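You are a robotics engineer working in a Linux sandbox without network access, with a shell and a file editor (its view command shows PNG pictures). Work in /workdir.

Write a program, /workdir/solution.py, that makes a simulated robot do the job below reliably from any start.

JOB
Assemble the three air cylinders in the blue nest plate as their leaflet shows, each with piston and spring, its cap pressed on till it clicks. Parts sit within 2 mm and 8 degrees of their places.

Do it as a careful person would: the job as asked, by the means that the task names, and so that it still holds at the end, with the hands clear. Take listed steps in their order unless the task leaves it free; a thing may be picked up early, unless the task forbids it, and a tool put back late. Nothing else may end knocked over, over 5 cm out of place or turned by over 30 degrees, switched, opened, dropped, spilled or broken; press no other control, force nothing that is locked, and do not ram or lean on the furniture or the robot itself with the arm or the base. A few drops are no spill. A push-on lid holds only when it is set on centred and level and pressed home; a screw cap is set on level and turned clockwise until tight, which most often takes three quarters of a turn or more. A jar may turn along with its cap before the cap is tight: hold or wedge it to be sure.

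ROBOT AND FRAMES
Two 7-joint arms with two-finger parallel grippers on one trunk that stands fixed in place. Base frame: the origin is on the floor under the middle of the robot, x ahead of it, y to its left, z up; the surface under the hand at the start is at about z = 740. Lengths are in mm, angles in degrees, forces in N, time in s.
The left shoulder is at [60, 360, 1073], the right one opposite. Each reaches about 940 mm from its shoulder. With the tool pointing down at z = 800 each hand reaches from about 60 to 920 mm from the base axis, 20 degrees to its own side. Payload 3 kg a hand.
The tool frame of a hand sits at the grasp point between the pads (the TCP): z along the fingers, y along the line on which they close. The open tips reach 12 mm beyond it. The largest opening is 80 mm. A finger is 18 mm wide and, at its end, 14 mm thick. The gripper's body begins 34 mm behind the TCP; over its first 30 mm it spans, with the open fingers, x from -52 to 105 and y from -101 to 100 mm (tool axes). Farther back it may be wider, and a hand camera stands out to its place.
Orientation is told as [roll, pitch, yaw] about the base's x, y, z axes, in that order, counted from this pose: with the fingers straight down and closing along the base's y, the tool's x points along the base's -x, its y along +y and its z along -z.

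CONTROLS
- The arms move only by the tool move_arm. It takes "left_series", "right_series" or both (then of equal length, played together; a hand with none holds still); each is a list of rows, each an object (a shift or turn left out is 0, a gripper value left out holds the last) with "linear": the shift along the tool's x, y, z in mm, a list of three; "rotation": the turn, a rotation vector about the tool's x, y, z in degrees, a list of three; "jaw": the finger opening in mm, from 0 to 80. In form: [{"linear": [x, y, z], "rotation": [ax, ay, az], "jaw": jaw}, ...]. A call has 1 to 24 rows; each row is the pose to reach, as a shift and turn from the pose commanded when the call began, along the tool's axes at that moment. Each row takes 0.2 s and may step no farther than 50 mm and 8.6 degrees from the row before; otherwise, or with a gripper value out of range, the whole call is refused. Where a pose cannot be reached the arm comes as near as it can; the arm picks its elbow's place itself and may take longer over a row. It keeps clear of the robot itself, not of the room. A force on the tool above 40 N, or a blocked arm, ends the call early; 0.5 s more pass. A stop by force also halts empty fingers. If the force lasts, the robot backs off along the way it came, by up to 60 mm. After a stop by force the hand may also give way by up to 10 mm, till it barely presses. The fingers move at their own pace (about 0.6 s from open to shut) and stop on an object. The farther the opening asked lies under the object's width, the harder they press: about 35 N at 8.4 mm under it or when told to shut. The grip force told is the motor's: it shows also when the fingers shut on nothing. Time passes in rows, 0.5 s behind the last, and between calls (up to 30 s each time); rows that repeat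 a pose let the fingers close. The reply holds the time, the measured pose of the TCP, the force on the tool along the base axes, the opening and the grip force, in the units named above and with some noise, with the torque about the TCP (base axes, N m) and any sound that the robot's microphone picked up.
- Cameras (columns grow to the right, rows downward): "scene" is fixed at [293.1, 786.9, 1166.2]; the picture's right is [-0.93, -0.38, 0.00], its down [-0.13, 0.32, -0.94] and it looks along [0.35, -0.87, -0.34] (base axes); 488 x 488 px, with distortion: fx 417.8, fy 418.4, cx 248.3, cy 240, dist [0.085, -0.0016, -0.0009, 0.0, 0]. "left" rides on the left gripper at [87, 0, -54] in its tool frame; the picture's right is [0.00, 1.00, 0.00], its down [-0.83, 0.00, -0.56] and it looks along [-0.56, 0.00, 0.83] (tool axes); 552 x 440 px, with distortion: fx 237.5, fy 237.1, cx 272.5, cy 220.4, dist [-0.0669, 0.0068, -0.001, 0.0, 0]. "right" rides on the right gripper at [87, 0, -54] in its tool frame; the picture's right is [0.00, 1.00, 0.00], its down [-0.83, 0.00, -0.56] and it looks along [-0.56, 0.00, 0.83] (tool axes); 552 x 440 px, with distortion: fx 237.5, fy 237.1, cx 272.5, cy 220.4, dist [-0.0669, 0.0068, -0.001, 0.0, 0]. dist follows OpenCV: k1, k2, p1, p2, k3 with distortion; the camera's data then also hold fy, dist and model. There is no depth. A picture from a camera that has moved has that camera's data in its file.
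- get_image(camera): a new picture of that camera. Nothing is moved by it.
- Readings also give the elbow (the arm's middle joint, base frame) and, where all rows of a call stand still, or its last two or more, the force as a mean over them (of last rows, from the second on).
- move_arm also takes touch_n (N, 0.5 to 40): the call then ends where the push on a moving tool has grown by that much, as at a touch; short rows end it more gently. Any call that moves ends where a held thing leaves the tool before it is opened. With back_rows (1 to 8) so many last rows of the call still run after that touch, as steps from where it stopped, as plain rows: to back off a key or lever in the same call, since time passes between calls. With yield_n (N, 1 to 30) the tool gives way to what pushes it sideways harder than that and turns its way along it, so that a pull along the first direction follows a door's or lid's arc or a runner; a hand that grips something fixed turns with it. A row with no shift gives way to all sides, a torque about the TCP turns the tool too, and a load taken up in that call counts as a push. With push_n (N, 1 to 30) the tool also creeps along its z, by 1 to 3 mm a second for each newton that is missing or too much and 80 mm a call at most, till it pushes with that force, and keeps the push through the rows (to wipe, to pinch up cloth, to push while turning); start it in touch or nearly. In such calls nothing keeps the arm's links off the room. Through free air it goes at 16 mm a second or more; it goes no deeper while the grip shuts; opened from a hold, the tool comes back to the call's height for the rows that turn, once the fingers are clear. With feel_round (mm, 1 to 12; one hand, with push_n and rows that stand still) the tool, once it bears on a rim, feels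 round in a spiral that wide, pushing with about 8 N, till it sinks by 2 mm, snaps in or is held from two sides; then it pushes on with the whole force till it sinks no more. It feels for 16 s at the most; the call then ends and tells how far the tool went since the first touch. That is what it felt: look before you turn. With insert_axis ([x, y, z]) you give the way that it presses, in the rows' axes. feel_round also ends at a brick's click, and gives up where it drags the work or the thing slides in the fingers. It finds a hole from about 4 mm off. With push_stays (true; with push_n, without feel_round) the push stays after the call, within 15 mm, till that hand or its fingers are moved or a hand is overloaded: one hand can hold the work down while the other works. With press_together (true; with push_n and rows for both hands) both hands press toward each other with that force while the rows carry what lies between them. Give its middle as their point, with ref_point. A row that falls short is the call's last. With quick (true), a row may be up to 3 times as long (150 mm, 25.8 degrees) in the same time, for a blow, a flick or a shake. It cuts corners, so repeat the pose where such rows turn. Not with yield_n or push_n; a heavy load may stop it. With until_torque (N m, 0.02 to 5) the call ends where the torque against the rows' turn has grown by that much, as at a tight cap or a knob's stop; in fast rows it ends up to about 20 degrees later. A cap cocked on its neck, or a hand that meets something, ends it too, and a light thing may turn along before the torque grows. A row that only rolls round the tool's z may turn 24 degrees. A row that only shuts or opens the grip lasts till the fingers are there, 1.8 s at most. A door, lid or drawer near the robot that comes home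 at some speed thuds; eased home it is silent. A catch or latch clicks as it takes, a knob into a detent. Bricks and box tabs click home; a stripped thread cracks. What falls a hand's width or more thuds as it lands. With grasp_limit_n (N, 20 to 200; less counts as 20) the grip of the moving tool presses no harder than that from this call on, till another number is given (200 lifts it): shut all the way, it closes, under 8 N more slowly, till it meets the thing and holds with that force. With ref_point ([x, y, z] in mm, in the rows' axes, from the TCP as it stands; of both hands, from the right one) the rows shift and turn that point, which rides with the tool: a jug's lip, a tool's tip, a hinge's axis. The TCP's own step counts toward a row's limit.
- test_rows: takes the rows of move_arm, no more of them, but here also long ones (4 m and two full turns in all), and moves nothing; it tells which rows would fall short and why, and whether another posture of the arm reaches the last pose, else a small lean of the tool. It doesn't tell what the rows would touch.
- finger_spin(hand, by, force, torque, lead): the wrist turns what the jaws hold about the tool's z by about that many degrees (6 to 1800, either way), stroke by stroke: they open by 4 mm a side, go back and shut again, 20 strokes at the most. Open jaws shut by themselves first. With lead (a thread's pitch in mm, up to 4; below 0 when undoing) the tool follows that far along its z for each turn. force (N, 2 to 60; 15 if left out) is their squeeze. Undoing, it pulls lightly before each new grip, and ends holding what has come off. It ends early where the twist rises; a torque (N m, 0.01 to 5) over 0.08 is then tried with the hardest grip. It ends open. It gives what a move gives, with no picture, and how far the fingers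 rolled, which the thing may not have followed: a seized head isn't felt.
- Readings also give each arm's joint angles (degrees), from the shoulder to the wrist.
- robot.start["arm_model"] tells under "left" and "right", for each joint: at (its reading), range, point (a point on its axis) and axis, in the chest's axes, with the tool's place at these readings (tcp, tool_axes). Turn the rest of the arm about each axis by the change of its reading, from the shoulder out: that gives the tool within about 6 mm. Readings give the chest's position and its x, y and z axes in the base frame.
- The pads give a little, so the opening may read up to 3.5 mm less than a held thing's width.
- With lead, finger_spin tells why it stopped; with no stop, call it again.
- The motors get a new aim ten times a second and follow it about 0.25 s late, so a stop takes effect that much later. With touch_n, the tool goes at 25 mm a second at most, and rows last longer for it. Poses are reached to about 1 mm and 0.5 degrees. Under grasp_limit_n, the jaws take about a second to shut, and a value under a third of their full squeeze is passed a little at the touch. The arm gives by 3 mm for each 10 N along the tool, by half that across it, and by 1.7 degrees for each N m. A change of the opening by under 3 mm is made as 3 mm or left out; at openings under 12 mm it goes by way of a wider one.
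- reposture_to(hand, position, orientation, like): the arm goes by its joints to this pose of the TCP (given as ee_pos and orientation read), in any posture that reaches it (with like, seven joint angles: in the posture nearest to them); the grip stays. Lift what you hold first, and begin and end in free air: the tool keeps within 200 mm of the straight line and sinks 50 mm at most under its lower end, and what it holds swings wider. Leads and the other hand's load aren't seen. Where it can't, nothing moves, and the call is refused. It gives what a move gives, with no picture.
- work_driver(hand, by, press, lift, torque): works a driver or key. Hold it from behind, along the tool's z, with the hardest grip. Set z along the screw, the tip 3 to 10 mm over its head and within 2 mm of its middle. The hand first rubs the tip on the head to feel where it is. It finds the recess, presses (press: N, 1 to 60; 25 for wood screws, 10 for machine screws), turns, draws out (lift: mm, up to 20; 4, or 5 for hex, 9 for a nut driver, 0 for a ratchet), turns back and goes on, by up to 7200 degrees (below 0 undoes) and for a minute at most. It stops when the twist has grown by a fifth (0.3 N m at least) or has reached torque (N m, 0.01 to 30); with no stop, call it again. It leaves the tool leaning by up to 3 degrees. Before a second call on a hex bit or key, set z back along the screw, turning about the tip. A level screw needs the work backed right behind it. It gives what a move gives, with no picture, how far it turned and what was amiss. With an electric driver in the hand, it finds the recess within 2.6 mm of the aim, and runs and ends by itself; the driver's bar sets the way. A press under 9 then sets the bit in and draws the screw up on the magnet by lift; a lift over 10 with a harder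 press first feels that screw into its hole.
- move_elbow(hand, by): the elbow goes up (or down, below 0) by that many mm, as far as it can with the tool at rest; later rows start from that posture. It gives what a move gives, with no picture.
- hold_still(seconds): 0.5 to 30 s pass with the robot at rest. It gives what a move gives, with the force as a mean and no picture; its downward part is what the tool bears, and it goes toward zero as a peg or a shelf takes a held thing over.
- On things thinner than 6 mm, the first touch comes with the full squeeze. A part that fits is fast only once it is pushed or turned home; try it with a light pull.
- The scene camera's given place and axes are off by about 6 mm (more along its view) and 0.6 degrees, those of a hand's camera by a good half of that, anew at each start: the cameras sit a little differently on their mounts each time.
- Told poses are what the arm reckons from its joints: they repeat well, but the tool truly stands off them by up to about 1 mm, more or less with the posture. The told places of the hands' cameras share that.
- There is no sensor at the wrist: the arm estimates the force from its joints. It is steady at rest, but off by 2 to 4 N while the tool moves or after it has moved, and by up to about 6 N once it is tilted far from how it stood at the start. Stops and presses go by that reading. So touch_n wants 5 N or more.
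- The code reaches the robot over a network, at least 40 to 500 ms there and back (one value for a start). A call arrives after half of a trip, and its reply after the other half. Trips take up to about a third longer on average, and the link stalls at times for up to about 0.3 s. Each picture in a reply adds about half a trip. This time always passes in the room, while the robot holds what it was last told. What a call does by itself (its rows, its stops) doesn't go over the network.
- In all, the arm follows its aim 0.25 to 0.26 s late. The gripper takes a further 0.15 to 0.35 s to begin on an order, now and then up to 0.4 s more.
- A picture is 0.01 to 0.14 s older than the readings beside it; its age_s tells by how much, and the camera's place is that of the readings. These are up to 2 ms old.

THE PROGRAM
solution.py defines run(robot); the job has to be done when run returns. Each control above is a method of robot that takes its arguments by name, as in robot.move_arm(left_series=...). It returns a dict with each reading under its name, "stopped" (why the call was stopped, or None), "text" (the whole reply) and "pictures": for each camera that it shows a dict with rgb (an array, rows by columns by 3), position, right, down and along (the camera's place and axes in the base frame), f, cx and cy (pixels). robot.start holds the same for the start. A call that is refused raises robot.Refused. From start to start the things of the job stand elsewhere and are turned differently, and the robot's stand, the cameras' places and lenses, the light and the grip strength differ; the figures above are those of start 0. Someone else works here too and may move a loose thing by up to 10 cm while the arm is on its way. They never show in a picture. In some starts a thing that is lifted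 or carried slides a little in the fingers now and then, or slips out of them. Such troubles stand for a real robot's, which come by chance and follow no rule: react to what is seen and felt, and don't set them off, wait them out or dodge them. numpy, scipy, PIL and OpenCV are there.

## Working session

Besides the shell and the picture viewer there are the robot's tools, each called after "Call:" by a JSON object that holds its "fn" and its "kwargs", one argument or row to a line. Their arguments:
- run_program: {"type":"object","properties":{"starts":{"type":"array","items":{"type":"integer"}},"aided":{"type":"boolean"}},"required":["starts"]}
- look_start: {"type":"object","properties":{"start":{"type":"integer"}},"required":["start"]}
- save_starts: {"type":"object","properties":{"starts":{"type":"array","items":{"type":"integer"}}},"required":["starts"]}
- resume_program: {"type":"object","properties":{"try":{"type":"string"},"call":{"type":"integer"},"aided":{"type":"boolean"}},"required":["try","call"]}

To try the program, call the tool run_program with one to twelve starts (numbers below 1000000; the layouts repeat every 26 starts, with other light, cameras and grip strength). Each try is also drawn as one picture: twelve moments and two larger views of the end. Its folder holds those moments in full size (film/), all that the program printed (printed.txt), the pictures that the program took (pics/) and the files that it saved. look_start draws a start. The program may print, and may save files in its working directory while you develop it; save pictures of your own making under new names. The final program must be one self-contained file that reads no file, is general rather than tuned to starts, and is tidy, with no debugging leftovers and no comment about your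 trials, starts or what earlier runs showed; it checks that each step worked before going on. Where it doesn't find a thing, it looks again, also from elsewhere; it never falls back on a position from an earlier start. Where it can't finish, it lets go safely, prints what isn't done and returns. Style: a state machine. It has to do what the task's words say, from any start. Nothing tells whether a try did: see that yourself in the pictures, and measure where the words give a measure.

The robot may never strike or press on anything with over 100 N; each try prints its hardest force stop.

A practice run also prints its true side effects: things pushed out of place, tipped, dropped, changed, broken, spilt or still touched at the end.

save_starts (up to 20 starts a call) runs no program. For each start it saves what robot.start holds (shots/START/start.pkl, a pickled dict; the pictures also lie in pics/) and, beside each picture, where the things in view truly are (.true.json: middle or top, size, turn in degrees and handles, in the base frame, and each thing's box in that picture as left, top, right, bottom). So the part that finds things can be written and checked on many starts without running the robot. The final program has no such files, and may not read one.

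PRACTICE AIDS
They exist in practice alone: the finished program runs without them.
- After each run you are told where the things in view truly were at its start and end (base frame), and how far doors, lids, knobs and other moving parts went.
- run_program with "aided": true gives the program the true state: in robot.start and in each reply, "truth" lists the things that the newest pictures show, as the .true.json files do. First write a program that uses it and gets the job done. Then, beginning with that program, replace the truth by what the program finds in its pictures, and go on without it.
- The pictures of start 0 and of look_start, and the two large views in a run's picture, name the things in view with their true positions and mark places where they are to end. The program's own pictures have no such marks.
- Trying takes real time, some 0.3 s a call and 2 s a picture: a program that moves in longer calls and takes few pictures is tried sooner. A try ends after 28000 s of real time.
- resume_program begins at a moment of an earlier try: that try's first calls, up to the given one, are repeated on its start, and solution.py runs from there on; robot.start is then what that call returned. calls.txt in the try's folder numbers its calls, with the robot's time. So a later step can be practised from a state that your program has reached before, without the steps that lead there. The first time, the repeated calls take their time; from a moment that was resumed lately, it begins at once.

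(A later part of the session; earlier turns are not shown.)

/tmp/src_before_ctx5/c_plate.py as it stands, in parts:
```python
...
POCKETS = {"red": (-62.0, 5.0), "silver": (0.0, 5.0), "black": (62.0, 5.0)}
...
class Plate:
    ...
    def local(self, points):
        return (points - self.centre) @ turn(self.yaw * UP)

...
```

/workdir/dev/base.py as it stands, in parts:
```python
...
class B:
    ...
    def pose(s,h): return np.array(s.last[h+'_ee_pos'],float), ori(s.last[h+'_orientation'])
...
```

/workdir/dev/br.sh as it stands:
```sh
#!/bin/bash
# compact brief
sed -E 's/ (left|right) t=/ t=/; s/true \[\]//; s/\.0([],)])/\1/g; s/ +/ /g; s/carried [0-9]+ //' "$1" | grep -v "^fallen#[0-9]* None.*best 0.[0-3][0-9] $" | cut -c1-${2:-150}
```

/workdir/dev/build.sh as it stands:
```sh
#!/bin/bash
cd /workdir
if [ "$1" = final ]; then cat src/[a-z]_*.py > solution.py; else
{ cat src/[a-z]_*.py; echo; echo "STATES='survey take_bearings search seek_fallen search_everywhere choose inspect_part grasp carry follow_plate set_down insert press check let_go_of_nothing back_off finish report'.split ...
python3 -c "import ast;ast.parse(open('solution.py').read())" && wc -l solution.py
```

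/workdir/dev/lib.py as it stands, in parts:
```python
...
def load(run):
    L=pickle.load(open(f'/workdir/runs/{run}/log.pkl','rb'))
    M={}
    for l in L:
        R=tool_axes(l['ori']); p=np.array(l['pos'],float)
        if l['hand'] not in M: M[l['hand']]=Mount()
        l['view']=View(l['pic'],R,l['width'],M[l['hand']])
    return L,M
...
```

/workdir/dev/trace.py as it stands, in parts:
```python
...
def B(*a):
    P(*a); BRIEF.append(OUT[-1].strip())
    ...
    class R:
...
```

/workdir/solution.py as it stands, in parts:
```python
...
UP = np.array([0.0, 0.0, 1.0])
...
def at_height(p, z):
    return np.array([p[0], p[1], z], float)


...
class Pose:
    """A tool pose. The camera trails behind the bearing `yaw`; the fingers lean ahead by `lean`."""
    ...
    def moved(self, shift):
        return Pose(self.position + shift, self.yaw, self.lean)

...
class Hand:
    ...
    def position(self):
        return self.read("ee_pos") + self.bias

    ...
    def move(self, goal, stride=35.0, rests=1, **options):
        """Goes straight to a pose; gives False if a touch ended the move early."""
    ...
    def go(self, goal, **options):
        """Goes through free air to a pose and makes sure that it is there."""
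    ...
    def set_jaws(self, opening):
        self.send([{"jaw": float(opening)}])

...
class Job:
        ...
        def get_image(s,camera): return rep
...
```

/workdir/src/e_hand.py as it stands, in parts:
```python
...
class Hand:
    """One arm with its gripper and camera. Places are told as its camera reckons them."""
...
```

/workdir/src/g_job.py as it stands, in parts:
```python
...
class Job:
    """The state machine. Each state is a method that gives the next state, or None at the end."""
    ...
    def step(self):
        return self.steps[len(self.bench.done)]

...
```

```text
truly, at the end (base frame, mm): blue nest plate middle [471.0, -88.0, 749.0], turned -100.0 degrees; red cylinder housing middle [486.0, -27.0, 762.0], turned 75.0 degrees; white piston middle [476.0, -89.0, 772.0], turned -136.0 degrees; return spring middle [466.0, -150.0, 765.0], turned 108.0 degrees; silver cylinder housing middle [476.0, -89.0, 762.0], turned 91.0 degrees; white piston middle [486.0, -27.0, 772.0], turned 139.0 degrees; black cylinder housing middle [465.0, -150.0, 762.0], turned -176.0 degrees; small brass piston middle [465.0, -149.0, 772.0], turned -173.0 degrees; blue end cap middle [465.0, -150.0, 777.0], turned -156.0 degrees; blue end cap middle [486.0, -27.0, 777.0], turned 21.0 degrees; blue end cap middle [476.0, -89.0, 777.0], turned 15.0 degrees; brass thumb nut middle [578.0, 525.0, 747.0], turned 90.0 degrees; brass thumb nut middle [578.0, 465.0, 747.0], turned 90.0 degrees; solenoid coil middle [642.0, 526.0, 754.0], turned -82.0 degrees; solenoid coil middle [642.0, 464.0, 754.0], turned -102.0 degrees; solenoid coil middle [642.0, 406.0, 754.0], turned -85.0 degrees
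                                                      
                                                                                                                                                                                                                                                                                                                                                                                                                
                                                                                                                                                                                                                                                                                                                                                                                                                
                                                                                                                                                                                                                                                                                                                                                                                                                
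                                                                                                                                                                                                                                                                                                                                                                                                                
                                                                                                                                                                                                                                                                                                                                                                                                                
                                                                                                                                                                                                                                                                                                                                                                                                                
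[12] report right t=870   done 12 None

start 25: the program ran to its end; ended at 807 s after 431 calls; force stops 0; side effects: none; picture: runs/020_start25/film.png
truly, at the start (base frame, mm): blue nest plate middle [425.0, 172.0, 749.0], turned -121.0 degrees; red cylinder housing middle [614.0, -12.0, 752.0], turned -163.0 degrees; white piston middle [568.0, -83.0, 759.0], turned -91.0 degrees; return spring middle [599.0, -183.0, 746.0], turned -51.0 degrees; silver cylinder housing middle [562.0, 347.0, 752.0], turned -41.0 degrees; white piston middle [747.0, -105.0, 759.0], turned 26.0 degrees; return spring middle [550.0, 141.0, 746.0], turned 7.0 degrees; black cylinder housing middle [592.0, 157.0, 752.0], turned 179.0 degrees; small brass piston middle [675.0, -198.0, 759.0], turned 131.0 degrees; return spring middle [702.0, 77.0, 746.0], turned -32.0 degrees; blue end cap middle [646.0, 91.0, 746.0], turned 78.0 degrees; blue end cap middle [580.0, 70.0, 746.0], turned -20.0 degrees; blue end cap middle [507.0, 26.0, 746.0], turned -142.0 degrees; solenoid coil middle [592.0, 406.0, 754.0], turned -85.0 degrees; yellow coil cap middle [648.0, 405.0, 747.0], turned 90.0 degrees; pressure gauge middle [713.0, 405.0, 764.0], turned -90.0 degrees
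truly, at the end (base frame, mm): blue nest plate middle [425.0, 172.0, 749.0], turned -121.0 degrees; red cylinder housing middle [462.0, 222.0, 762.0], turned -158.0 degrees; silver cylinder housing middle [430.0, 169.0, 762.0], turned -26.0 degrees; white piston middle [430.0, 169.0, 772.0], turned 66.0 degrees; black cylinder housing middle [396.0, 116.0, 762.0], turned 120.0 degrees; small brass piston middle [396.0, 116.0, 772.0], turned 165.0 degrees; blue end cap middle [396.0, 116.0, 777.0], turned 27.0 degrees; blue end cap middle [430.0, 169.0, 777.0], turned 24.0 degrees; blue end cap middle [462.0, 222.0, 777.0], turned -64.0 degrees; solenoid coil middle [592.0, 406.0, 754.0], turned -85.0 degrees; brass thumb nut middle [528.0, 465.0, 747.0], turned 90.0 degrees; solenoid coil middle [592.0, 464.0, 754.0], turned -102.0 degrees; yellow coil cap middle [648.0, 405.0, 747.0], turned 90.0 degrees; brass thumb nut middle [528.0, 525.0, 747.0], turned 90.0 degrees; yellow coil cap middle [648.0, 465.0, 747.0], turned 90.0 degrees; pressure gauge middle [713.0, 405.0, 764.0], turned -90.0 degrees
                                                       
                                                                                                                                                                                                                                                                                                                                                                                                                
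                                                                                                                                                                                                                                                                                                                                                                                                                
                                                                                                                                                                                                                                                                                                                                                                                                                
                                                                                                                                                                                                                                                                                                                                                                                                                
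                                                                                                                                                                                                                                                                                                                                                                                                                
                                                                                                                                                                                                                                                                                                                                                                                                                
[12] report left t=807   done 12 None

start 29: the program ran to its end; ended at 704 s after 428 calls; force stops 0; side effects: none; picture: runs/020_start29/film.png
truly, at the start (base frame, mm): blue nest plate middle [567.0, 78.0, 749.0], turned 176.0 degrees; red cylinder housing middle [564.0, 205.0, 752.0], turned 10.0 degrees; white piston middle [616.0, 170.0, 759.0], turned 34.0 degrees; return spring middle [769.0, 100.0, 746.0], turned -146.0 degrees; silver cylinder housing middle [763.0, 260.0, 752.0], turned -90.0 degrees; white piston middle [659.0, 205.0, 759.0], turned -53.0 degrees; return spring middle [535.0, -38.0, 746.0], turned 21.0 degrees; black cylinder housing middle [826.0, 325.0, 752.0], turned -7.0 degrees; small brass piston middle [700.0, 14.0, 759.0], turned 44.0 degrees; return spring middle [629.0, -68.0, 746.0], turned -136.0 degrees; blue end cap middle [765.0, 34.0, 746.0], turned 71.0 degrees; blue end cap middle [704.0, -107.0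, 746.0], turned 91.0 degrees; blue end cap middle [848.0, 122.0, 746.0], turned 48.0 degrees; solenoid coil middle [692.0, 455.0, 754.0], turned -85.0 degrees; brass thumb nut middle [628.0, 515.0, 747.0], turned 90.0 degrees; solenoid coil middle [692.0, 514.0, 754.0], turned -102.0 degrees
truly, at the end (base frame, mm): blue nest plate middle [567.0, 78.0, 749.0], turned 176.0 degrees; red cylinder housing middle [628.0, 70.0, 762.0], turned -1.0 degrees; white piston middle [628.0, 70.0, 772.0], turned 22.0 degrees; silver cylinder housing middle [567.0, 73.0, 762.0], turned -112.0 degrees; white piston middle [567.0, 73.0, 772.0], turned -70.0 degrees; black cylinder housing middle [505.0, 77.0, 762.0], turned -7.0 degrees; small brass piston middle [505.0, 77.0, 772.0], turned 40.0 degrees; blue end cap middle [628.0, 70.0, 777.0], turned 69.0 degrees; blue end cap middle [567.0, 73.0, 777.0], turned 112.0 degrees; blue end cap middle [505.0, 77.0, 777.0], turned 33.0 degrees; solenoid coil middle [692.0, 455.0, 754.0], turned -85.0 degrees
                                                       
                                                                                                                                                                                                                                                                                                                                                                                                                
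                                                                                                                                                                                                                                                                                                                                                                                                                
                                                                                                                                                                                                                                                                                                                                                                                                                
                                                                                                                                                                                                                                                                                                                                                                                                                
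                                                                                                                                                                                                                                                                                                                                                                                                                
                                                                                                                                                                                                                                                                                                                                                                                                                
[12] report left t=704   done 12 None
```

```bash
cd /workdir; for r in runs/020_*; do echo "== $r clicks $(grep -c "snap\|click" $r/printed.txt)"; dev/br.sh $r/brief.txt 130; done; cat > dev/endcheck.py <<'E'
import sys,pickle,numpy as np
for r in sys.argv[1:]:
    L=pickle.load(open(r+'/log.pkl','rb')); last={}
    plate=[t for l in L for t in l['truth'] or [] if t['name']=='blue nest plate'][-1]
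    c=np.array(plate['centre'][:2]); a=np.radians(plate['yaw']); R=np.array([[np.cos(a),-np.sin(a)],[np.sin(a),np.cos(a)]])
    P=[c+R@[x,5] for x in (-62,0,62)]
    for l in L:
        for t in l['truth'] or []:
            for k,p in enumerate(P):
                if t['name']!='blue nest plate' and np.linalg.norm(p-t['centre'][:2])<6: last[k,t['name'].split()[-1] if 'hous' not in t['name'] and 'piston' not in t['name'] else t['name'].split()[-2 if 'piston' in t['name'] else 0]]=t['centre'][2]
    print(r,' | '.join(' '.join('%s%d'%(n,z) for (j,n),z in last.items() if j==k) for k in range(3)))
E
python3 dev/endcheck.py runs/019_* runs/020_*
```

```text
== runs/020_start1 clicks 3

carried 4981
== runs/020_start10 clicks 3

carried 5283
== runs/020_start11 clicks 3

carried 5269
== runs/020_start17 clicks 3
[3] search t=251
!! Slipped carry white [502.2 212.2 837.6] (this 239) stopped in row 8 (left hand): the held thing left the tool; the commanded po
[3] search t=284
fallen#77 white [573.1 171.5 747.4] tilt 101 bear -31 score 0.69 true [([571, 172, 747], 101, -135)]
fallen#81 white [572.8 171.7 747.4] tilt 101 bear -32 score 0.70 true [([571, 172, 747], 101, -135)]
[3] grasp t=369 yaw -32 lean 0
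[3] set_down t=387
[3] search t=404
fallen#92 white [550.1 74.3 747.2] tilt 101 bear -117 score 0.68 true [([549, 74, 747], 101, 136)]
fallen#96 white [550.2 74.4 747.2] tilt 101 bear -115 score 0.67 true [([549, 74, 747], 101, 136)]
[3] grasp t=450 yaw -115 lean 0
[3] set_down t=471
[3] search t=486
fallen#107 white [570.3 207. 747.3] tilt 101 bear -104 score 0.68 true [([570, 207, 747], 101, 144)]
fallen#111 white [570.3 207.1 747.3] tilt 101 bear -104 score 0.67 true [([570, 207, 747], 101, 144)]
[3] grasp t=531 yaw 76 lean 20
!! Slipped grasp white [568.5 201.2 802. ] (this 45) stopped in row 4 (left hand): the held thing left the tool; the commanded pos
[3] search t=551
fallen#121 white [562.5 200.1 747.3] tilt 101 bear -104 score 0.68 true [([562, 200, 747], 101, 61)]
fallen#125 white [562.8 200. 747.3] tilt 101 bear -105 score 0.68 true [([562, 200, 747], 101, 61)]
[3] grasp t=597 yaw 75 lean 20
[3] set_down t=614
SLID#133 white
[4] set_down t=686
[6] search t=788
carried 6677
== runs/020_start18 clicks 3
!! Slipped carry spring [ 678.8 -196.3 816.7] (this 79) stopped in row 2 (right hand): the held thing left the tool; the commanded
[6] search t=439
[11] search t=709
carried 5151
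== runs/020_start19 clicks 3

carried 5425
== runs/020_start22 clicks 3

carried 4859
== runs/020_start24 clicks 3
[1] search t=210
!! Slipped grasp black [732.9 -39. 822.1] (this 59) stopped in row 5 (left hand): the held thing left the tool; the commanded pose
[2] search t=296
!! Slipped carry cap [ 586.9 -117.3 818.7] (this 273) stopped in row 6 (right hand): the held thing left the tool; the commanded p
[11] search t=797
carried 5381
== runs/020_start25 clicks 3

carried 5165
== runs/020_start29 clicks 3
[11] set_down t=638
carried 4921
runs/019_start14 red762 white772 spring765 cap777 | silver762 white772 spring765 cap777 | black762 brass772 spring765 cap777
runs/019_start21 red762 white772 spring765 cap777 | silver762 white772 spring765 cap777 | black762 brass772 spring765 cap777
runs/019_start7 red762 white772 spring765 cap777 | silver762 white772 spring765 cap777 | black762 brass772 spring765 cap777
runs/019_start9 red762 white772 spring765 cap777 | silver762 white772 spring765 cap777 | black762 brass772 spring765 cap777
runs/020_start1 red762 white772 spring765 cap777 | silver762 white772 spring765 cap777 | black762 brass772 spring765 cap777
runs/020_start10 red762 white772 spring765 cap777 | silver762 white772 spring765 cap777 | black762 brass772 spring765 cap777
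runs/020_start11 red762 white772 spring765 cap777 | silver762 white772 spring765 cap777 | black762 brass772 spring765 cap777
runs/020_start17 red762 white772 spring765 cap777 | silver762 white772 spring765 cap777 | black762 brass772 spring765 cap777
runs/020_start18 red762 white772 spring765 cap777 | silver762 white772 spring765 cap777 | black762 brass772 spring765 cap777
runs/020_start19 red762 white772 spring765 cap777 | silver762 white772 spring765 cap777 | black762 brass772 spring765 cap777
runs/020_start22 red762 white772 spring765 cap777 | silver762 white772 spring765 cap777 | black762 brass772 spring765 cap777
runs/020_start24 red762 white772 spring765 cap777 | silver762 white772 spring765 cap777 | black762 brass772 spring765 cap777
runs/020_start25 red762 white772 spring765 cap777 | silver762 white772 spring765 cap777 | black762 brass772 spring765 cap777
runs/020_start29 red762 white772 spring765 cap777 | silver762 white772 spring765 cap777 | black762 brass772 spring765 cap777
```

```bash
cd /workdir; cat > dev/inj4.py <<'E'


# ======== development: let go of parts while they are lowered
RNG=np.random.default_rng(); INJ={k:n for k,n in zip((0,1,3,4,5,6,7,9,11),(0,2,0,2,0,0,2,5,0))}
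_send1=Hand.send
def _send2(self,rows,**o):
    j=JOB[0]; k=len(j.bench.done)
    if self.load and STATE[0]=='insert' and k in INJ and o:
        if INJ[k]==0:
            del INJ[k]
            rows=[dict(r) for r in rows[:2]]; rows[0]['jaw']=self.opening+7
            _send1(self,rows)
            B('   dropped at',j.bench.plate.local(self.foot)-np.r_[POCKETS[j.step.colour],0])
            raise Slipped
        INJ[k]-=1
    return _send1(self,rows,**o)
Hand.send=_send2
_ptc=Job.push_till_click
def _ptc2(self):
    if self.hand.load and len(self.bench.done)==10: return B('   press skipped')
    _ptc(self); B('   pressed',bool(self.hand.load),self.hand.clicked)
Job.push_till_click=_ptc2
E
dev/build.sh dev/inj4.py
```

```text
1949 solution.py
```

Call:
{"fn": "run_program", "kwargs": {
  "starts": [36,37,45,48],
  "aided": true
}}

```text
start 36: the program ran to its end; ended at 2315 s after 1753 calls; force stops 0; side effects: none; picture: runs/021_start36/film.png
truly, at the start (base frame, mm): blue nest plate middle [564.0, 110.0, 749.0], turned -79.0 degrees; red cylinder housing middle [691.0, 33.0, 752.0], turned 24.0 degrees; white piston middle [469.0, 83.0, 759.0], turned 43.0 degrees; return spring middle [631.0, 276.0, 746.0], turned 4.0 degrees; silver cylinder housing middle [598.0, 396.0, 752.0], turned -143.0 degrees; white piston middle [711.0, -76.0, 759.0], turned -28.0 degrees; return spring middle [441.0, -145.0, 746.0], turned -156.0 degrees; black cylinder housing middle [750.0, 153.0, 752.0], turned 23.0 degrees; small brass piston middle [612.0, -101.0, 759.0], turned 104.0 degrees; return spring middle [638.0, -13.0, 746.0], turned 89.0 degrees; blue end cap middle [413.0, 168.0, 746.0], turned -113.0 degrees; blue end cap middle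 [529.0, 271.0, 746.0], turned -46.0 degrees; blue end cap middle [401.0, -38.0, 746.0], turned 74.0 degrees; solenoid coil middle [592.0, 455.0, 754.0], turned -85.0 degrees; brass thumb nut middle [528.0, 515.0, 747.0], turned 90.0 degrees; solenoid coil middle [592.0, 514.0, 754.0], turned -102.0 degrees
truly, at the end (base frame, mm): blue nest plate middle [564.0, 110.0, 749.0], turned -79.0 degrees; red cylinder housing middle [558.0, 172.0, 762.0], turned 32.0 degrees; white piston middle [558.0, 172.0, 772.0], turned 61.0 degrees; return spring middle [631.0, 276.0, 746.0], turned 4.0 degrees; silver cylinder housing middle [569.0, 111.0, 762.0], turned 177.0 degrees; white piston middle [665.0, 195.0, 759.0], turned 0.0 degrees; return spring middle [441.0, -145.0, 746.0], turned -156.0 degrees; black cylinder housing middle [580.0, 50.0, 762.0], turned 10.0 degrees; small brass piston middle [612.0, -101.0, 759.0], turned 104.0 degrees; return spring middle [638.0, -13.0, 746.0], turned 89.0 degrees; blue end cap middle [413.0, 168.0, 746.0], turned -113.0 degrees; blue end cap middle [529.0, 271.0, 746.0], turned -46.0 degrees; blue end cap middle [401.0, -38.0, 746.0], turned 74.0 degrees; air cylinder leaflet middle [904.0, 49.0, 873.0], turned -88.0 degrees
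                                         
                                                                                                                                                                                                                                                                                                                                                                                                                
                                                                                                                                                                                                                                                                                                                                                                                                                
                                                                                                                                                                                                                                                                                                                                                                                                                
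                                                                                                                                                                                                                                                                                                                                                                                                                
                                                                                                                                                                                                                                                                                                                                                                                                                
                                                                                                                                                                                                                                                                                                                                                                                                                
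[3] report left t=2315   done 3 it failed too often

start 37: the program ran to its end; ended at 3617 s after 2805 calls; force stops 0; side effects: none; picture: runs/021_start37/film.png
truly, at the start (base frame, mm): blue nest plate middle [579.0, 98.0, 749.0], turned 96.0 degrees; red cylinder housing middle [654.0, 363.0, 752.0], turned -104.0 degrees; white piston middle [441.0, 82.0, 759.0], turned 138.0 degrees; return spring middle [695.0, -134.0, 746.0], turned -76.0 degrees; silver cylinder housing middle [467.0, 200.0, 752.0], turned -148.0 degrees; white piston middle [772.0, -152.0, 759.0], turned -54.0 degrees; return spring middle [675.0, -31.0, 746.0], turned 87.0 degrees; black cylinder housing middle [490.0, 365.0, 752.0], turned 55.0 degrees; small brass piston middle [484.0, 75.0, 759.0], turned -45.0 degrees; return spring middle [673.0, 64.0, 746.0], turned 129.0 degrees; blue end cap middle [714.0, 144.0, 746.0], turned -148.0 degrees; blue end cap middle [569.0, 275.0, 746.0], turned -75.0 degrees; blue end cap middle [582.0, -134.0, 746.0], turned -115.0 degrees; pressure gauge middle [713.0, 455.0, 764.0], turned -90.0 degrees; air cylinder leaflet middle [908.0, 106.0, 873.0], turned -90.0 degrees; solenoid coil middle [592.0, 455.0, 754.0], turned -85.0 degrees
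truly, at the end (base frame, mm): blue nest plate middle [575.0, 101.0, 749.0], turned 94.0 degrees; red cylinder housing middle [574.0, 39.0, 762.0], turned -132.0 degrees; white piston middle [569.0, 45.0, 774.0], turned 140.0 degrees; return spring middle [695.0, -134.0, 746.0], turned -76.0 degrees; silver cylinder housing middle [570.0, 101.0, 762.0], turned -165.0 degrees; white piston middle [426.0, 1.0, 759.0], turned -31.0 degrees; return spring middle [675.0, -31.0, 746.0], turned 87.0 degrees; black cylinder housing middle [566.0, 163.0, 762.0], turned 21.0 degrees; small brass piston middle [484.0, 75.0, 759.0], turned -45.0 degrees; return spring middle [673.0, 64.0, 746.0], turned 129.0 degrees; blue end cap middle [714.0, 144.0, 746.0], turned -148.0 degrees; blue end cap middle [569.0, 275.0, 746.0], turned -75.0 degrees; blue end cap middle [582.0, -134.0, 746.0], turned -115.0 degrees; brass thumb nut middle [528.0, 575.0, 747.0], turned 90.0 degrees; brass thumb nut middle [528.0, 515.0, 747.0], turned 90.0 degrees; solenoid coil middle [592.0, 576.0, 754.0], turned -82.0 degrees
                                        
                                                                                                                                                                                                                                                                                                                                                                                                                
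                                                                                                                                                                                                                                                                                                                                                                                                                
                                                                                                                                                                                                                                                                                                                                                                                                                
                                                                                                                                                                                                                                                                                                                                                                                                                
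                                                                                                                                                                                                                                                                                                                                                                                                                
                                                                                                                                                                                                                                                                                                                                                                                                                
[3] report right t=3617   done 3 it failed too often

start 45: the program ran to its end; ended at 1037 s after 648 calls; force stops 0; side effects: none; picture: runs/021_start45/film.png
truly, at the start (base frame, mm): blue nest plate middle [637.0, -48.0, 749.0], turned -118.0 degrees; red cylinder housing middle [482.0, 170.0, 752.0], turned 78.0 degrees; white piston middle [604.0, 103.0, 759.0], turned -156.0 degrees; return spring middle [782.0, -135.0, 746.0], turned -104.0 degrees; silver cylinder housing middle [470.0, 297.0, 752.0], turned -86.0 degrees; white piston middle [468.0, -212.0, 759.0], turned -134.0 degrees; return spring middle [374.0, -139.0, 746.0], turned 35.0 degrees; black cylinder housing middle [663.0, 115.0, 752.0], turned -40.0 degrees; small brass piston middle [753.0, -64.0, 759.0], turned 115.0 degrees; return spring middle [524.0, 8.0, 746.0], turned -143.0 degrees; blue end cap middle [552.0, 239.0, 746.0], turned -67.0 degrees; blue end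 cap middle [764.0, -7.0, 746.0], turned -74.0 degrees; blue end cap middle [618.0, 200.0, 746.0], turned 88.0 degrees; pressure gauge middle [713.0, 405.0, 764.0], turned -90.0 degrees; solenoid coil middle [592.0, 406.0, 754.0], turned -85.0 degrees; yellow coil cap middle [648.0, 405.0, 747.0], turned 90.0 degrees
truly, at the end (base frame, mm): blue nest plate middle [637.0, -48.0, 749.0], turned -118.0 degrees; red cylinder housing middle [670.0, 4.0, 762.0], turned 71.0 degrees; white piston middle [641.0, -50.0, 772.0], turned -111.0 degrees; silver cylinder housing middle [641.0, -50.0, 762.0], turned -151.0 degrees; white piston middle [670.0, 4.0, 772.0], turned -178.0 degrees; black cylinder housing middle [612.0, -104.0, 762.0], turned -87.0 degrees; small brass piston middle [612.0, -104.0, 772.0], turned 108.0 degrees; blue end cap middle [670.0, 4.0, 779.0], turned -123.0 degrees; blue end cap middle [612.0, -104.0, 779.0], turned -116.0 degrees; blue end cap middle [641.0, -50.0, 779.0], turned 30.0 degrees; air cylinder leaflet middle [908.0, 25.0, 873.0], turned -88.0 degrees
                                                      
                                                                                                                                                                                                                                                                                                                                                                                                                
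                                                                                                                                                                                                                                                                                                                                                                                                                
                                                                                                                                                                                                                                                                                                                                                                                                                
                                                                                                                                                                                                                                                                                                                                                                                                                
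                                                                                                                                                                                                                                                                                                                                                                                                                
                                                                                                                                                                                                                                                                                                                                                                                                                
[12] report left t=1037   done 12 None

start 48: the program ran to its end; ended at 1679 s after 1177 calls; force stops 0; side effects: none; picture: runs/021_start48/film.png
truly, at the start (base frame, mm): blue nest plate middle [589.0, 26.0, 749.0], turned 88.0 degrees; red cylinder housing middle [696.0, 261.0, 752.0], turned 112.0 degrees; white piston middle [432.0, 4.0, 759.0], turned -42.0 degrees; return spring middle [626.0, -241.0, 746.0], turned 24.0 degrees; silver cylinder housing middle [680.0, 96.0, 752.0], turned -35.0 degrees; white piston middle [412.0, -272.0, 759.0], turned 32.0 degrees; return spring middle [515.0, -122.0, 746.0], turned 34.0 degrees; black cylinder housing middle [551.0, 174.0, 752.0], turned -12.0 degrees; small brass piston middle [479.0, 77.0, 759.0], turned 10.0 degrees; return spring middle [566.0, -175.0, 746.0], turned -145.0 degrees; blue end cap middle [490.0, -46.0, 746.0], turned 150.0 degrees; blue end cap middle [663.0,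 185.0, 746.0], turned 62.0 degrees; blue end cap middle [696.0, -153.0, 746.0], turned 101.0 degrees; solenoid coil middle [592.0, 356.0, 754.0], turned -85.0 degrees; yellow coil cap middle [648.0, 355.0, 747.0], turned 90.0 degrees; pressure gauge middle [713.0, 355.0, 764.0], turned -90.0 degrees
truly, at the end (base frame, mm): blue nest plate middle [588.0, 26.0, 749.0], turned 87.0 degrees; red cylinder housing middle [579.0, -36.0, 762.0], turned 68.0 degrees; white piston middle [695.0, -29.0, 759.0], turned -47.0 degrees; return spring middle [626.0, -241.0, 746.0], turned 24.0 degrees; silver cylinder housing middle [583.0, 26.0, 762.0], turned -55.0 degrees; white piston middle [571.0, -37.0, 774.0], turned 63.0 degrees; return spring middle [515.0, -122.0, 746.0], turned 34.0 degrees; black cylinder housing middle [586.0, 88.0, 762.0], turned -39.0 degrees; small brass piston middle [479.0, 77.0, 759.0], turned 10.0 degrees; return spring middle [566.0, -175.0, 746.0], turned -145.0 degrees; blue end cap middle [490.0, -46.0, 746.0], turned 150.0 degrees; blue end cap middle [663.0, 185.0, 746.0], turned 62.0 degrees; blue end cap middle [696.0, -153.0, 746.0], turned 101.0 degrees; brass thumb nut middle [528.0, 475.0, 747.0], turned 90.0 degrees; brass thumb nut middle [528.0, 415.0, 747.0], turned 90.0 degrees; solenoid coil middle [592.0, 476.0, 754.0], turned -82.0 degrees
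                                        
                                                                                                                                                                                                                                                                                                                                                                                                                
                                                                                                                                                                                                                                                                                                                                                                                                                
                                                                                                                                                                                                                                                                                                                                                                                                                
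                                                                                                                                                                                                                                                                                                                                                                                                                
                                                                                                                                                                                                                                                                                                                                                                                                                
                                                                                                                                                                                                                                                                                                                                                                                                                
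[3] report right t=1679   done 3 it failed too often
```

```bash
cd /workdir; dev/br.sh runs/021_start45/brief.txt 130; grep -n -A42 "^\[9\] insert" runs/021_start45/printed.txt | cut -c1-190 | grep -v "6  $"
```

```text
dropped at [ 0.1 0.2 32.2]
!! Slipped insert red [671.2 4.7 813.9] (this 494)
dropped at [0.1 0.3 3.4]
!! Slipped insert silver [641.6 -49.6 784.6] (this 584)
dropped at [ 0.4 0.2 39.5]
!! Slipped insert white [671.4 4.3 835. ] (this 567)
[3] search t=276
fallen#67 white [676.5 9.4 774.5] tilt 28 bear 42 score 0.53 true [([677, 9, 774], 32, -109)]
fallen#71 white [677.3 9.5 775. ] tilt 31 bear 34 score 0.62 true [([677, 9, 774], 32, -109)]
[3] grasp t=337 yaw 34 lean -10
[3] set_down t=354
dropped at [-0.5 -0.8 16.7]
!! Slipped insert white [640.8 -48.7 811.2] (this 439)
[4] search t=442
fallen#91 None [641.2 -50.1] best 0.38 true [([647, -53, 774], 29, -168), ([670, 4, 772], 0, -178)]
fallen#95 None [ 612.6 -104.8] best 0.35 true [([647, -53, 774], 29, -168)]
fallen#99 None [671.4 4.3] best 0.33 true [([647, -53, 774], 29, -168), ([670, 4, 772], 0, -178)]
[4] search_everywhere t=523
fallen#147 white [648.1 -53.4 775.4] tilt 30 bear -28 score 0.51 true [([647, -53, 774], 29, -168), ([670, 4, 772], 0, -178)]
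fallen#151 white [647.8 -53.3 774.8] tilt 29 bear -31 score 0.59 true [([647, -53, 774], 29, -168)]
[4] grasp t=707 yaw -31 lean -20
[4] set_down t=726
dropped at [ 0.3 -0.5 39.3]
!! Slipped insert brass [ 611.9 -104.7 834.3] (this 212)
dropped at [ 0.4 -0.7 40.8]
!! Slipped insert spring [669.7 4. 815.5] (this 583)
dropped at [ 0.5 -0.3 36.8]
!! Slipped insert spring [640.8 -50.8 811. ] (this 294)
dropped at [ 0.6 -0.2 22.5]
!! Slipped insert cap [670.5 4.6 798.8] (this 537)
pressed False True
press skipped
dropped at [-0.7 1.2 40.8]
!! Slipped insert cap [ 613.3 -103.3 817. ] (this 377)
pressed False True
carried 7520
251:[9] insert left t=920 yaw -70 lean 0 
257-   dropped at [ 0.6 -0.2 22.5]
258-  !! Slipped insert cap [670.5   4.6 798.8] carried 6609 (this 537) 
259-[9] let_go_of_nothing left t=930  
260-[9] check left t=932  
261-    plate#176 [-0.  -0.1  0.1] 0.01 support 0.98
262-    locate#176 ['cap'] [670.4   4.3 771.5] d [-0.4 -0.8] score 0.88 slant 16
263-[9] press left t=934  
266-      call [  1.2  -0.4 796.7] F [0.4, 0.5, 2.4] w 15.2 18 stopped in row 14 (left hand): TOUCH ['heard: snap']
267-   pressed False True
269-    plate#177 [ 0.1 -0.3  0.1] 0.01 support 0.96
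270-    locate#177 ['cap'] [670.7   3.8 771.5] d [-0.3 -1. ] score 0.92 slant 17
271-[10] choose left t=949  
272-[10] inspect_part left t=949  cap [617.3 200.2]
273-    locate#178 ['cap'] [617.6 200.8 740. ] d [0.4 0.7] score 0.98 slant 16
274-[10] grasp left t=952 yaw -16 lean 0 
275-    locate#179 ['cap'] [617.5 200.9 740. ] d [-0.1  0. ] score 0.93 slant 50
277-    plate#180 [-0.4 -0.4 -0.7] 0.02 support 0.99
278-    locate#180 ['housing'] [641.2 -48.9 750. ] d [0.  0.9] score 0.97 slant 14
279-[10] insert left t=971 yaw -75 lean 0 
289-[10] press left t=987  
290-   press skipped
291-      call [  0.2  -0.1 788.9] F [-1.4, -0.6, 0.7] w 51.8   ['heard: snap']
292-[10] check left t=989  
293-    plate#181 [ 0.2 -0.   0.1] -0.01 support 0.99
```

```bash
cd /workdir; for s in 36 37 48; do echo == $s; dev/br.sh runs/021_start$s/brief.txt 130 | head -14; grep -A9 "dropped at" runs/021_start$s/printed.txt | sed -n '/Slipped insert white/,+12p' | cut -c1-150; done
```

```text
== 36
dropped at [-0.4 0.1 31.9]
!! Slipped insert red [557.6 171.9 814.1] (this 272)
dropped at [-0. 0.3 3.3]
!! Slipped insert silver [568.8 110.5 784.2] (this 643)
dropped at [-0.2 0.4 38.5]
!! Slipped insert white [557.3 171.6 834. ] (this 480)
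[3] search t=272
fallen#71 None [557.1 171.6] best 0.34 true [([557, 168, 774], 16, 55)]
fallen#79 None [568.6 110.6] best 0.41 true [([557, 168, 774], 16, 55)]
[3] set_down t=490
[3] set_down t=589
[3] set_down t=691
[3] set_down t=791
[3] set_down t=893
  !! Slipped insert white [557.3 171.6 834. ] carried 1735 (this 480) 
[3] let_go_of_nothing left t=261  
[3] check left t=263  
    plate#56 [-0.2  0.1  0.1] -0.01 support 0.99
    locate#56 ['housing'] [557.3 172.7 750. ] d [0.2 0.8] score 0.91 slant 16
    plate#57 [-0.4  0.  -0.4] 0.02 support 0.99
    locate#57 ['housing'] [557.1 172.3 750. ] d [0.2 0.5] score 0.94 slant 15
    plate#58 [-0.3 -0.2  0.1] -0.03 support 0.99
    locate#58 ['housing'] [557.6 172.5 750. ] d [0.5 0.9] score 0.85 slant 16
== 37
dropped at [-0.2 -0.5 31.4]
!! Slipped insert red [581.1 34.8 813.7] (this 553)
dropped at [-0.2 -0.1 3.3]
!! Slipped insert silver [574.8 96.1 785.3] (this 627)
dropped at [-0.6 0.2 39.4]
!! Slipped insert white [581.3 34.1 833.6] (this 438)
[3] search t=270
fallen#67 None [581.3 34.3] best 0.40 true [([575, 38, 774], 21, 138)]
fallen#71 None [574.4 96.3] best 0.35 true [([575, 38, 774], 21, 138)]
[3] set_down t=500
[3] set_down t=673
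[3] set_down t=840
[3] set_down t=1006
[3] set_down t=1186
  !! Slipped insert white [581.3  34.1 833.6] carried 2082 (this 438) 
[3] let_go_of_nothing left t=260  
[3] check left t=261  
    plate#56 [-0.2 -0.2 -0. ] 0.00 support 0.91
    locate#56 ['housing'] [580.3  34.7 750. ] d [-0.6 -0. ] score 0.96 slant 14
    plate#57 [-0.2 -0.4 -0.1] 0.10 support 0.87
    locate#57 ['housing'] [580.3  34.7 750. ] d [-0.7  0.1] score 0.91 slant 14
    plate#58 [ 0.2 -0.7 -0.2] 0.02 support 0.99
    locate#58 ['housing'] [580.8  34.5 750. ] d [-0.5  0.2] score 0.92 slant 14
== 48
dropped at [-0.2 -0.4 34.1]
!! Slipped insert red [581.6 -35.5 815.4] (this 532)
dropped at [ 0.5 -0.3 3.5]
!! Slipped insert silver [584.3 26.7 784.7] (this 267)
dropped at [-0.3 -0.5 39.4]
!! Slipped insert white [582.5 -35.7 834.8] (this 502)
[3] search t=280
fallen#67 None [581.9 -35.5] best 0.39 true [([574, -37, 774], 32, 57)]
fallen#71 None [584.6 26.4] best 0.37 true [([574, -37, 774], 32, 57)]
[3] set_down t=533
SLID#98 white
[3] set_down t=600
SLID#103 white
[3] set_down t=660
  !! Slipped insert white [582.5 -35.7 834.8] carried 1603 (this 502) 
[3] let_go_of_nothing right t=270  
[3] check right t=271  
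    plate#56 [-0.2 -0.3  0.2] 0.04 support 0.89
    locate#56 ['housing'] [582.6 -35.5 750. ] d [0.5 0. ] score 0.88 slant 15
    plate#57 [-0.  -0.4 -0.3] 0.05 support 0.96
    locate#57 ['housing'] [582.7 -35.7 750. ] d [ 0.4 -0. ] score 0.81 slant 14
    plate#58 [-0.2 -0.3  0.5] -0.08 support 0.88
    locate#58 ['housing'] [582.7 -35.4 750. ] d [0.7 0.1] score 0.88 slant 15
```

```bash
cd /workdir; sed -n '263,268p;279,300p' runs/021_start45/printed.txt | cut -c1-150; echo; grep -A14 "^\[1[01]\] insert" runs/020_start19/printed.txt | cut -c1-150;  python3 - <<'E'
import pickle
L=pickle.load(open('runs/021_start45/log.pkl','rb'))
for i in (176,177,181,len(L)-2,len(L)-1):
    print(i,L[i]['tag'],[(t['centre'],t['foot_top_z'],t['tilt']) for t in L[i]['truth'] if t['name']=='blue end cap'])
L=pickle.load(open('runs/020_start19/log.pkl','rb'))
print([(t['centre'],t['foot_top_z'],t['tilt']) for t in L[-1]['truth'] if t['name']=='blue end cap'])
print([t for t in L[-1]['truth'] if t['name']=='blue end cap'][0])
E
grep -rn -i "goal\|target\|place\|end" start0/pics/000_scene.json | head; ls start0 start0/pics
```

```text
[9] press left t=934  
      call [ -0.   -0.3 805.7] F [-0.1, 0.5, -0.5] w 15.2 6  
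      call [  0.3   0.1 798.7] F [0.6, -0.5, 0.4] w 15.2 6  
      call [  1.2  -0.4 796.7] F [0.4, 0.5, 2.4] w 15.2 18 stopped in row 14 (left hand): TOUCH ['heard: snap']
   pressed False True
[9] check left t=946  
[10] insert left t=971 yaw -75 lean 0 
      call [  0.2  -0.  798. ] F [-1.4, 0.1, 0.8] w 37.7 6  
      call [  0.1  -0.  796.9] F [-0.9, -0.1, 0.5] w 37.7 6  
      call [  0.3  -0.  794.4] F [-0.6, 0.0, -0.3] w 37.7 6  
      call [  0.3  -0.1 793. ] F [-0.7, 0.5, -0.4] w 37.7 6  
      call [  0.4  -0.5 782.2] F [-0.8, 0.2, 0.8] w 37.7 6  
      call [ -0.   -0.1 780.6] F [-0.8, -0.3, -0.7] w 37.7 6  
      call [  0.2  -0.2 777.9] F [-1.0, -1.0, -0.1] w 37.7 6  
      call [ -0.   -0.3 777.1] F [0.2, -0.4, -0.7] w 37.7 6  
      call [ -0.1  -0.1 772.9] F [-0.8, -0.4, 3.4] w 37.7 6  
[10] press left t=987  
   press skipped
      call [  0.2  -0.1 788.9] F [-1.4, -0.6, 0.7] w 51.8   ['heard: snap']
[10] check left t=989  
    plate#181 [ 0.2 -0.   0.1] -0.01 support 0.99
    locate#181 ['cap'] [641.6 -50.  771.5] d [ 0.2 -0.1] score 0.90 slant 16
[11] choose left t=990  
[11] inspect_part left t=990  cap [764.7  -6.6]
    locate#182 ['cap'] [764.8  -5.7 740. ] d [0.1 1. ] score 0.97 slant 16
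[11] grasp left t=994 yaw -27 lean 8 
    locate#183 ['cap'] [766.1  -5.7 740. ] d [ 1.3 -0. ] score 0.90 slant 58
[11] carry left t=1010  

[10] insert left t=587 yaw -75 lean 0 
      call [ -0.    0.9 798.4] F [-0.7, -1.1, 0.3] w 38.1 6  
      call [  0.4  -0.7 796.1] F [0.0, 0.6, 1.3] w 38.1 6  
      call [ -0.4  -0.1 795.4] F [0.6, 0.4, 2.7] w 38.1 6  
      call [ -0.2   0.1 792.9] F [0.0, 0.0, 1.6] w 38.1 6  
      call [ -0.   -0.2 782.2] F [0.3, 0.8, 0.8] w 38.1 6  
      call [  0.1   0.  780.1] F [0.5, -1.4, 1.7] w 38.1 6  
      call [  0.   -0.2 778.7] F [0.0, -0.8, 1.6] w 38.1 6  
      call [  0.2  -0.3 776.7] F [1.1, 0.1, 1.9] w 38.1 6  
      call [  0.3  -0.1 772.5] F [-0.9, 0.4, 5.3] w 38.1 6  
[10] press left t=604  
      call [  0.5   0.2 771.3] F [0.0, 0.0, 2.5] w 38.1 18 stopped in row 11 (left hand): TOUCH ['heard: snap']
[10] check left t=611  
    plate#84 [-0.1 -0.1 -0.2] -0.00 support 0.99
    locate#84 ['cap'] [641.6 -50.3 771.5] d [-0.3  0.1] score 0.87 slant 17
--
[11] insert right t=643 yaw 25 lean 0 
      call [  0.1   0.1 799.1] F [0.9, 2.2, 0.5] w 38.9 6  
      call [  0.2  -0.1 796.3] F [0.9, 2.1, 1.0] w 38.9 6  
      call [  0.2  -0.4 794. ] F [0.7, 2.0, 1.2] w 38.9 6  
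      call [  0.2  -0.2 792.9] F [0.5, 2.2, 1.5] w 38.9 6  
      call [  0.3   0.1 782.4] F [-0.8, 1.0, 0.3] w 38.9 6  
      call [ -0.3   0.4 780.9] F [-0.6, 0.9, 0.6] w 38.9 6  
      call [  0.6   0.2 778.8] F [-1.1, 1.6, 0.4] w 38.9 6  
      call [ -0.3   0.5 776.2] F [-0.9, 1.2, 0.8] w 38.9 6  
      call [ -0.   -0.2 772.7] F [-1.2, 0.9, 1.5] w 38.9 6 stopped in row 5 (right hand): TOUCH 
[11] press right t=660  
      call [  0.7   0.4 772.3] F [-0.8, 1.4, 2.4] w 38.9 18 stopped in row 11 (right hand): TOUCH 
      call [  0.6   0.5 771.1] F [-1.4, 1.2, 2.3] w 38.9 24 stopped in row 15 (right hand): TOUCH ['heard: snap']
[11] check right t=671  
    plate#88 [ 0.  -0.1 -0.3] 0.01 support 0.99
176 9 check [([670.0, 4.0, 779.0], [773.0, 784.0], 0), ([764.0, -7.0, 746.0], [740.0, 752.0], 0), ([618.0, 200.0, 746.0], [740.0, 752.0], 0)]
177 9 check [([670.0, 4.0, 779.0], [773.0, 784.0], 0), ([764.0, -7.0, 746.0], [740.0, 752.0], 0), ([618.0, 200.0, 746.0], [740.0, 752.0], 0)]
181 10 check [([670.0, 4.0, 779.0], [773.0, 784.0], 0), ([764.0, -7.0, 746.0], [740.0, 752.0], 0), ([641.0, -50.0, 779.0], [773.0, 784.0], 0)]
185 11 check [([670.0, 4.0, 779.0], [773.0, 784.0], 0), ([612.0, -105.0, 779.0], [773.0, 784.0], 0), ([641.0, -50.0, 779.0], [773.0, 784.0], 0)]
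186 11 check [([670.0, 4.0, 779.0], [773.0, 784.0], 0), ([612.0, -104.0, 779.0], [773.0, 784.0], 0), ([641.0, -50.0, 779.0], [773.0, 784.0], 0)]
[([670.0, 4.0, 777.0], [772.0, 783.0], 0), ([612.0, -105.0, 777.0], [772.0, 783.0], 0), ([641.0, -51.0, 777.0], [772.0, 783.0], 0)]
{'name': 'blue end cap', 'centre': [670.0, 4.0, 777.0], 'size': [40.0, 40.0, 12.0], 'yaw': -123.0, 'tilt': 0, 'foot_top_z': [772.0, 783.0]}
start0:
pics

start0/pics:
000_left.json
000_left.png
000_right.json
000_right.png
000_scene.json
000_scene.png
```

View /workdir/runs/021_start45/film.png

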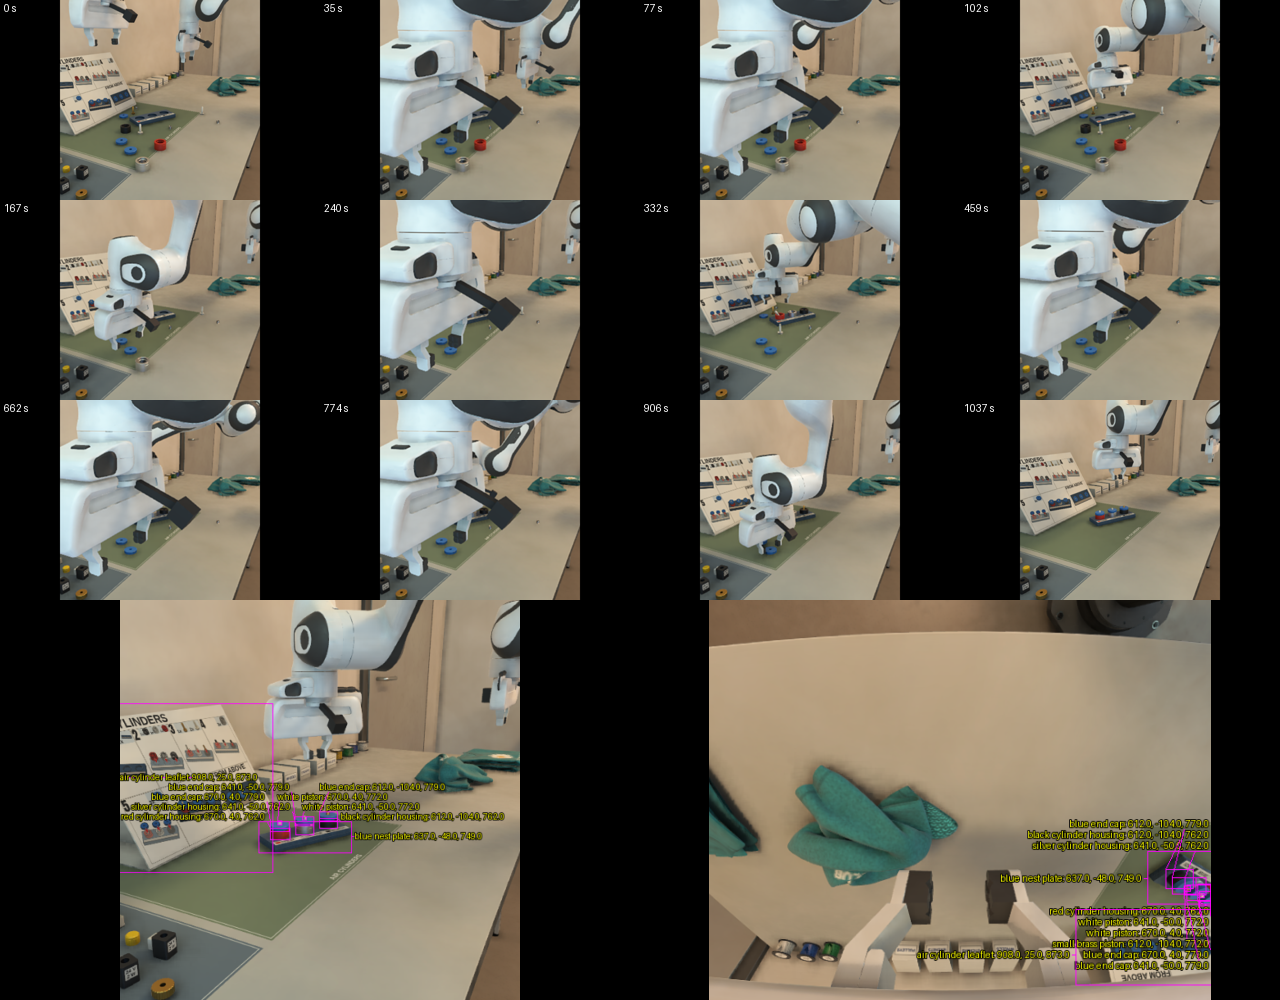

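```bash
cd /workdir; tail -3 runs/021_start45/calls.txt | cut -c1-200; grep -n "snap" runs/021_start45/calls.txt | cut -c1-300; cat > dev/x5.py <<'E'


def truth(robot,tag):
    r=robot.get_image(camera='scene')
    print(tag,[(t['name'][:8],t['centre'],t['foot_top_z'],t['tilt']) for t in r['truth'] if 'end cap' in t['name'] or 'housing' in t['name']])
def say(h,tag):
    r=h.reply; print('  ',tag,h.position.round(2),r['left_ft_force'],h.opening,(r['stopped'] or '')[:30],[l for l in r['text'].split('\n') if l.startswith('heard')])
def run(robot):
    h=Hand(robot,'left'); truth(robot,'start')
    red=np.array([670.3,4.3,0]); sil=np.array([641.2,-50,0])
    h.go(Pose(at_height(red,830),-70)); h.set_jaws(15)
    h.go(Pose(at_height(red,803),-70),stride=10,rests=3)
    for f in (6,12,18,24,30,38):
        h.move(h.pose.moved(-18*UP),stride=1.0,touch_n=f); say(h,'push %d'%f)
        h.move(h.pose.moved(2*UP),rests=3); say(h,'  back')
    h.go(Pose(at_height(red,850),-70)); truth(robot,'after red')
    h.set_jaws(52); h.go(Pose(at_height(sil,830),-75)); h.go(Pose(at_height(sil,790),-75),stride=5,rests=3); h.set_jaws(0); say(h,'gripped')
    h.move(h.pose.moved(5*UP),stride=1.0,rests=3); say(h,'lifted'); truth(robot,'lifted')
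    for f in (6,12,18,24):
        h.move(h.pose.moved(-18*UP),stride=1.0,touch_n=f); say(h,'push %d'%f)
        h.move(h.pose.moved(1*UP),rests=3); say(h,'  back')
    h.set_jaws(52); say(h,'opened'); h.go(Pose(at_height(sil,900),-75)); truth(robot,'end')
E
cat src/[a-f]_*.py dev/x5.py > solution.py
```

```text
646 1035.3 s move_arm
647 1035.4 s get_image
648 1037.4 s move_arm
```

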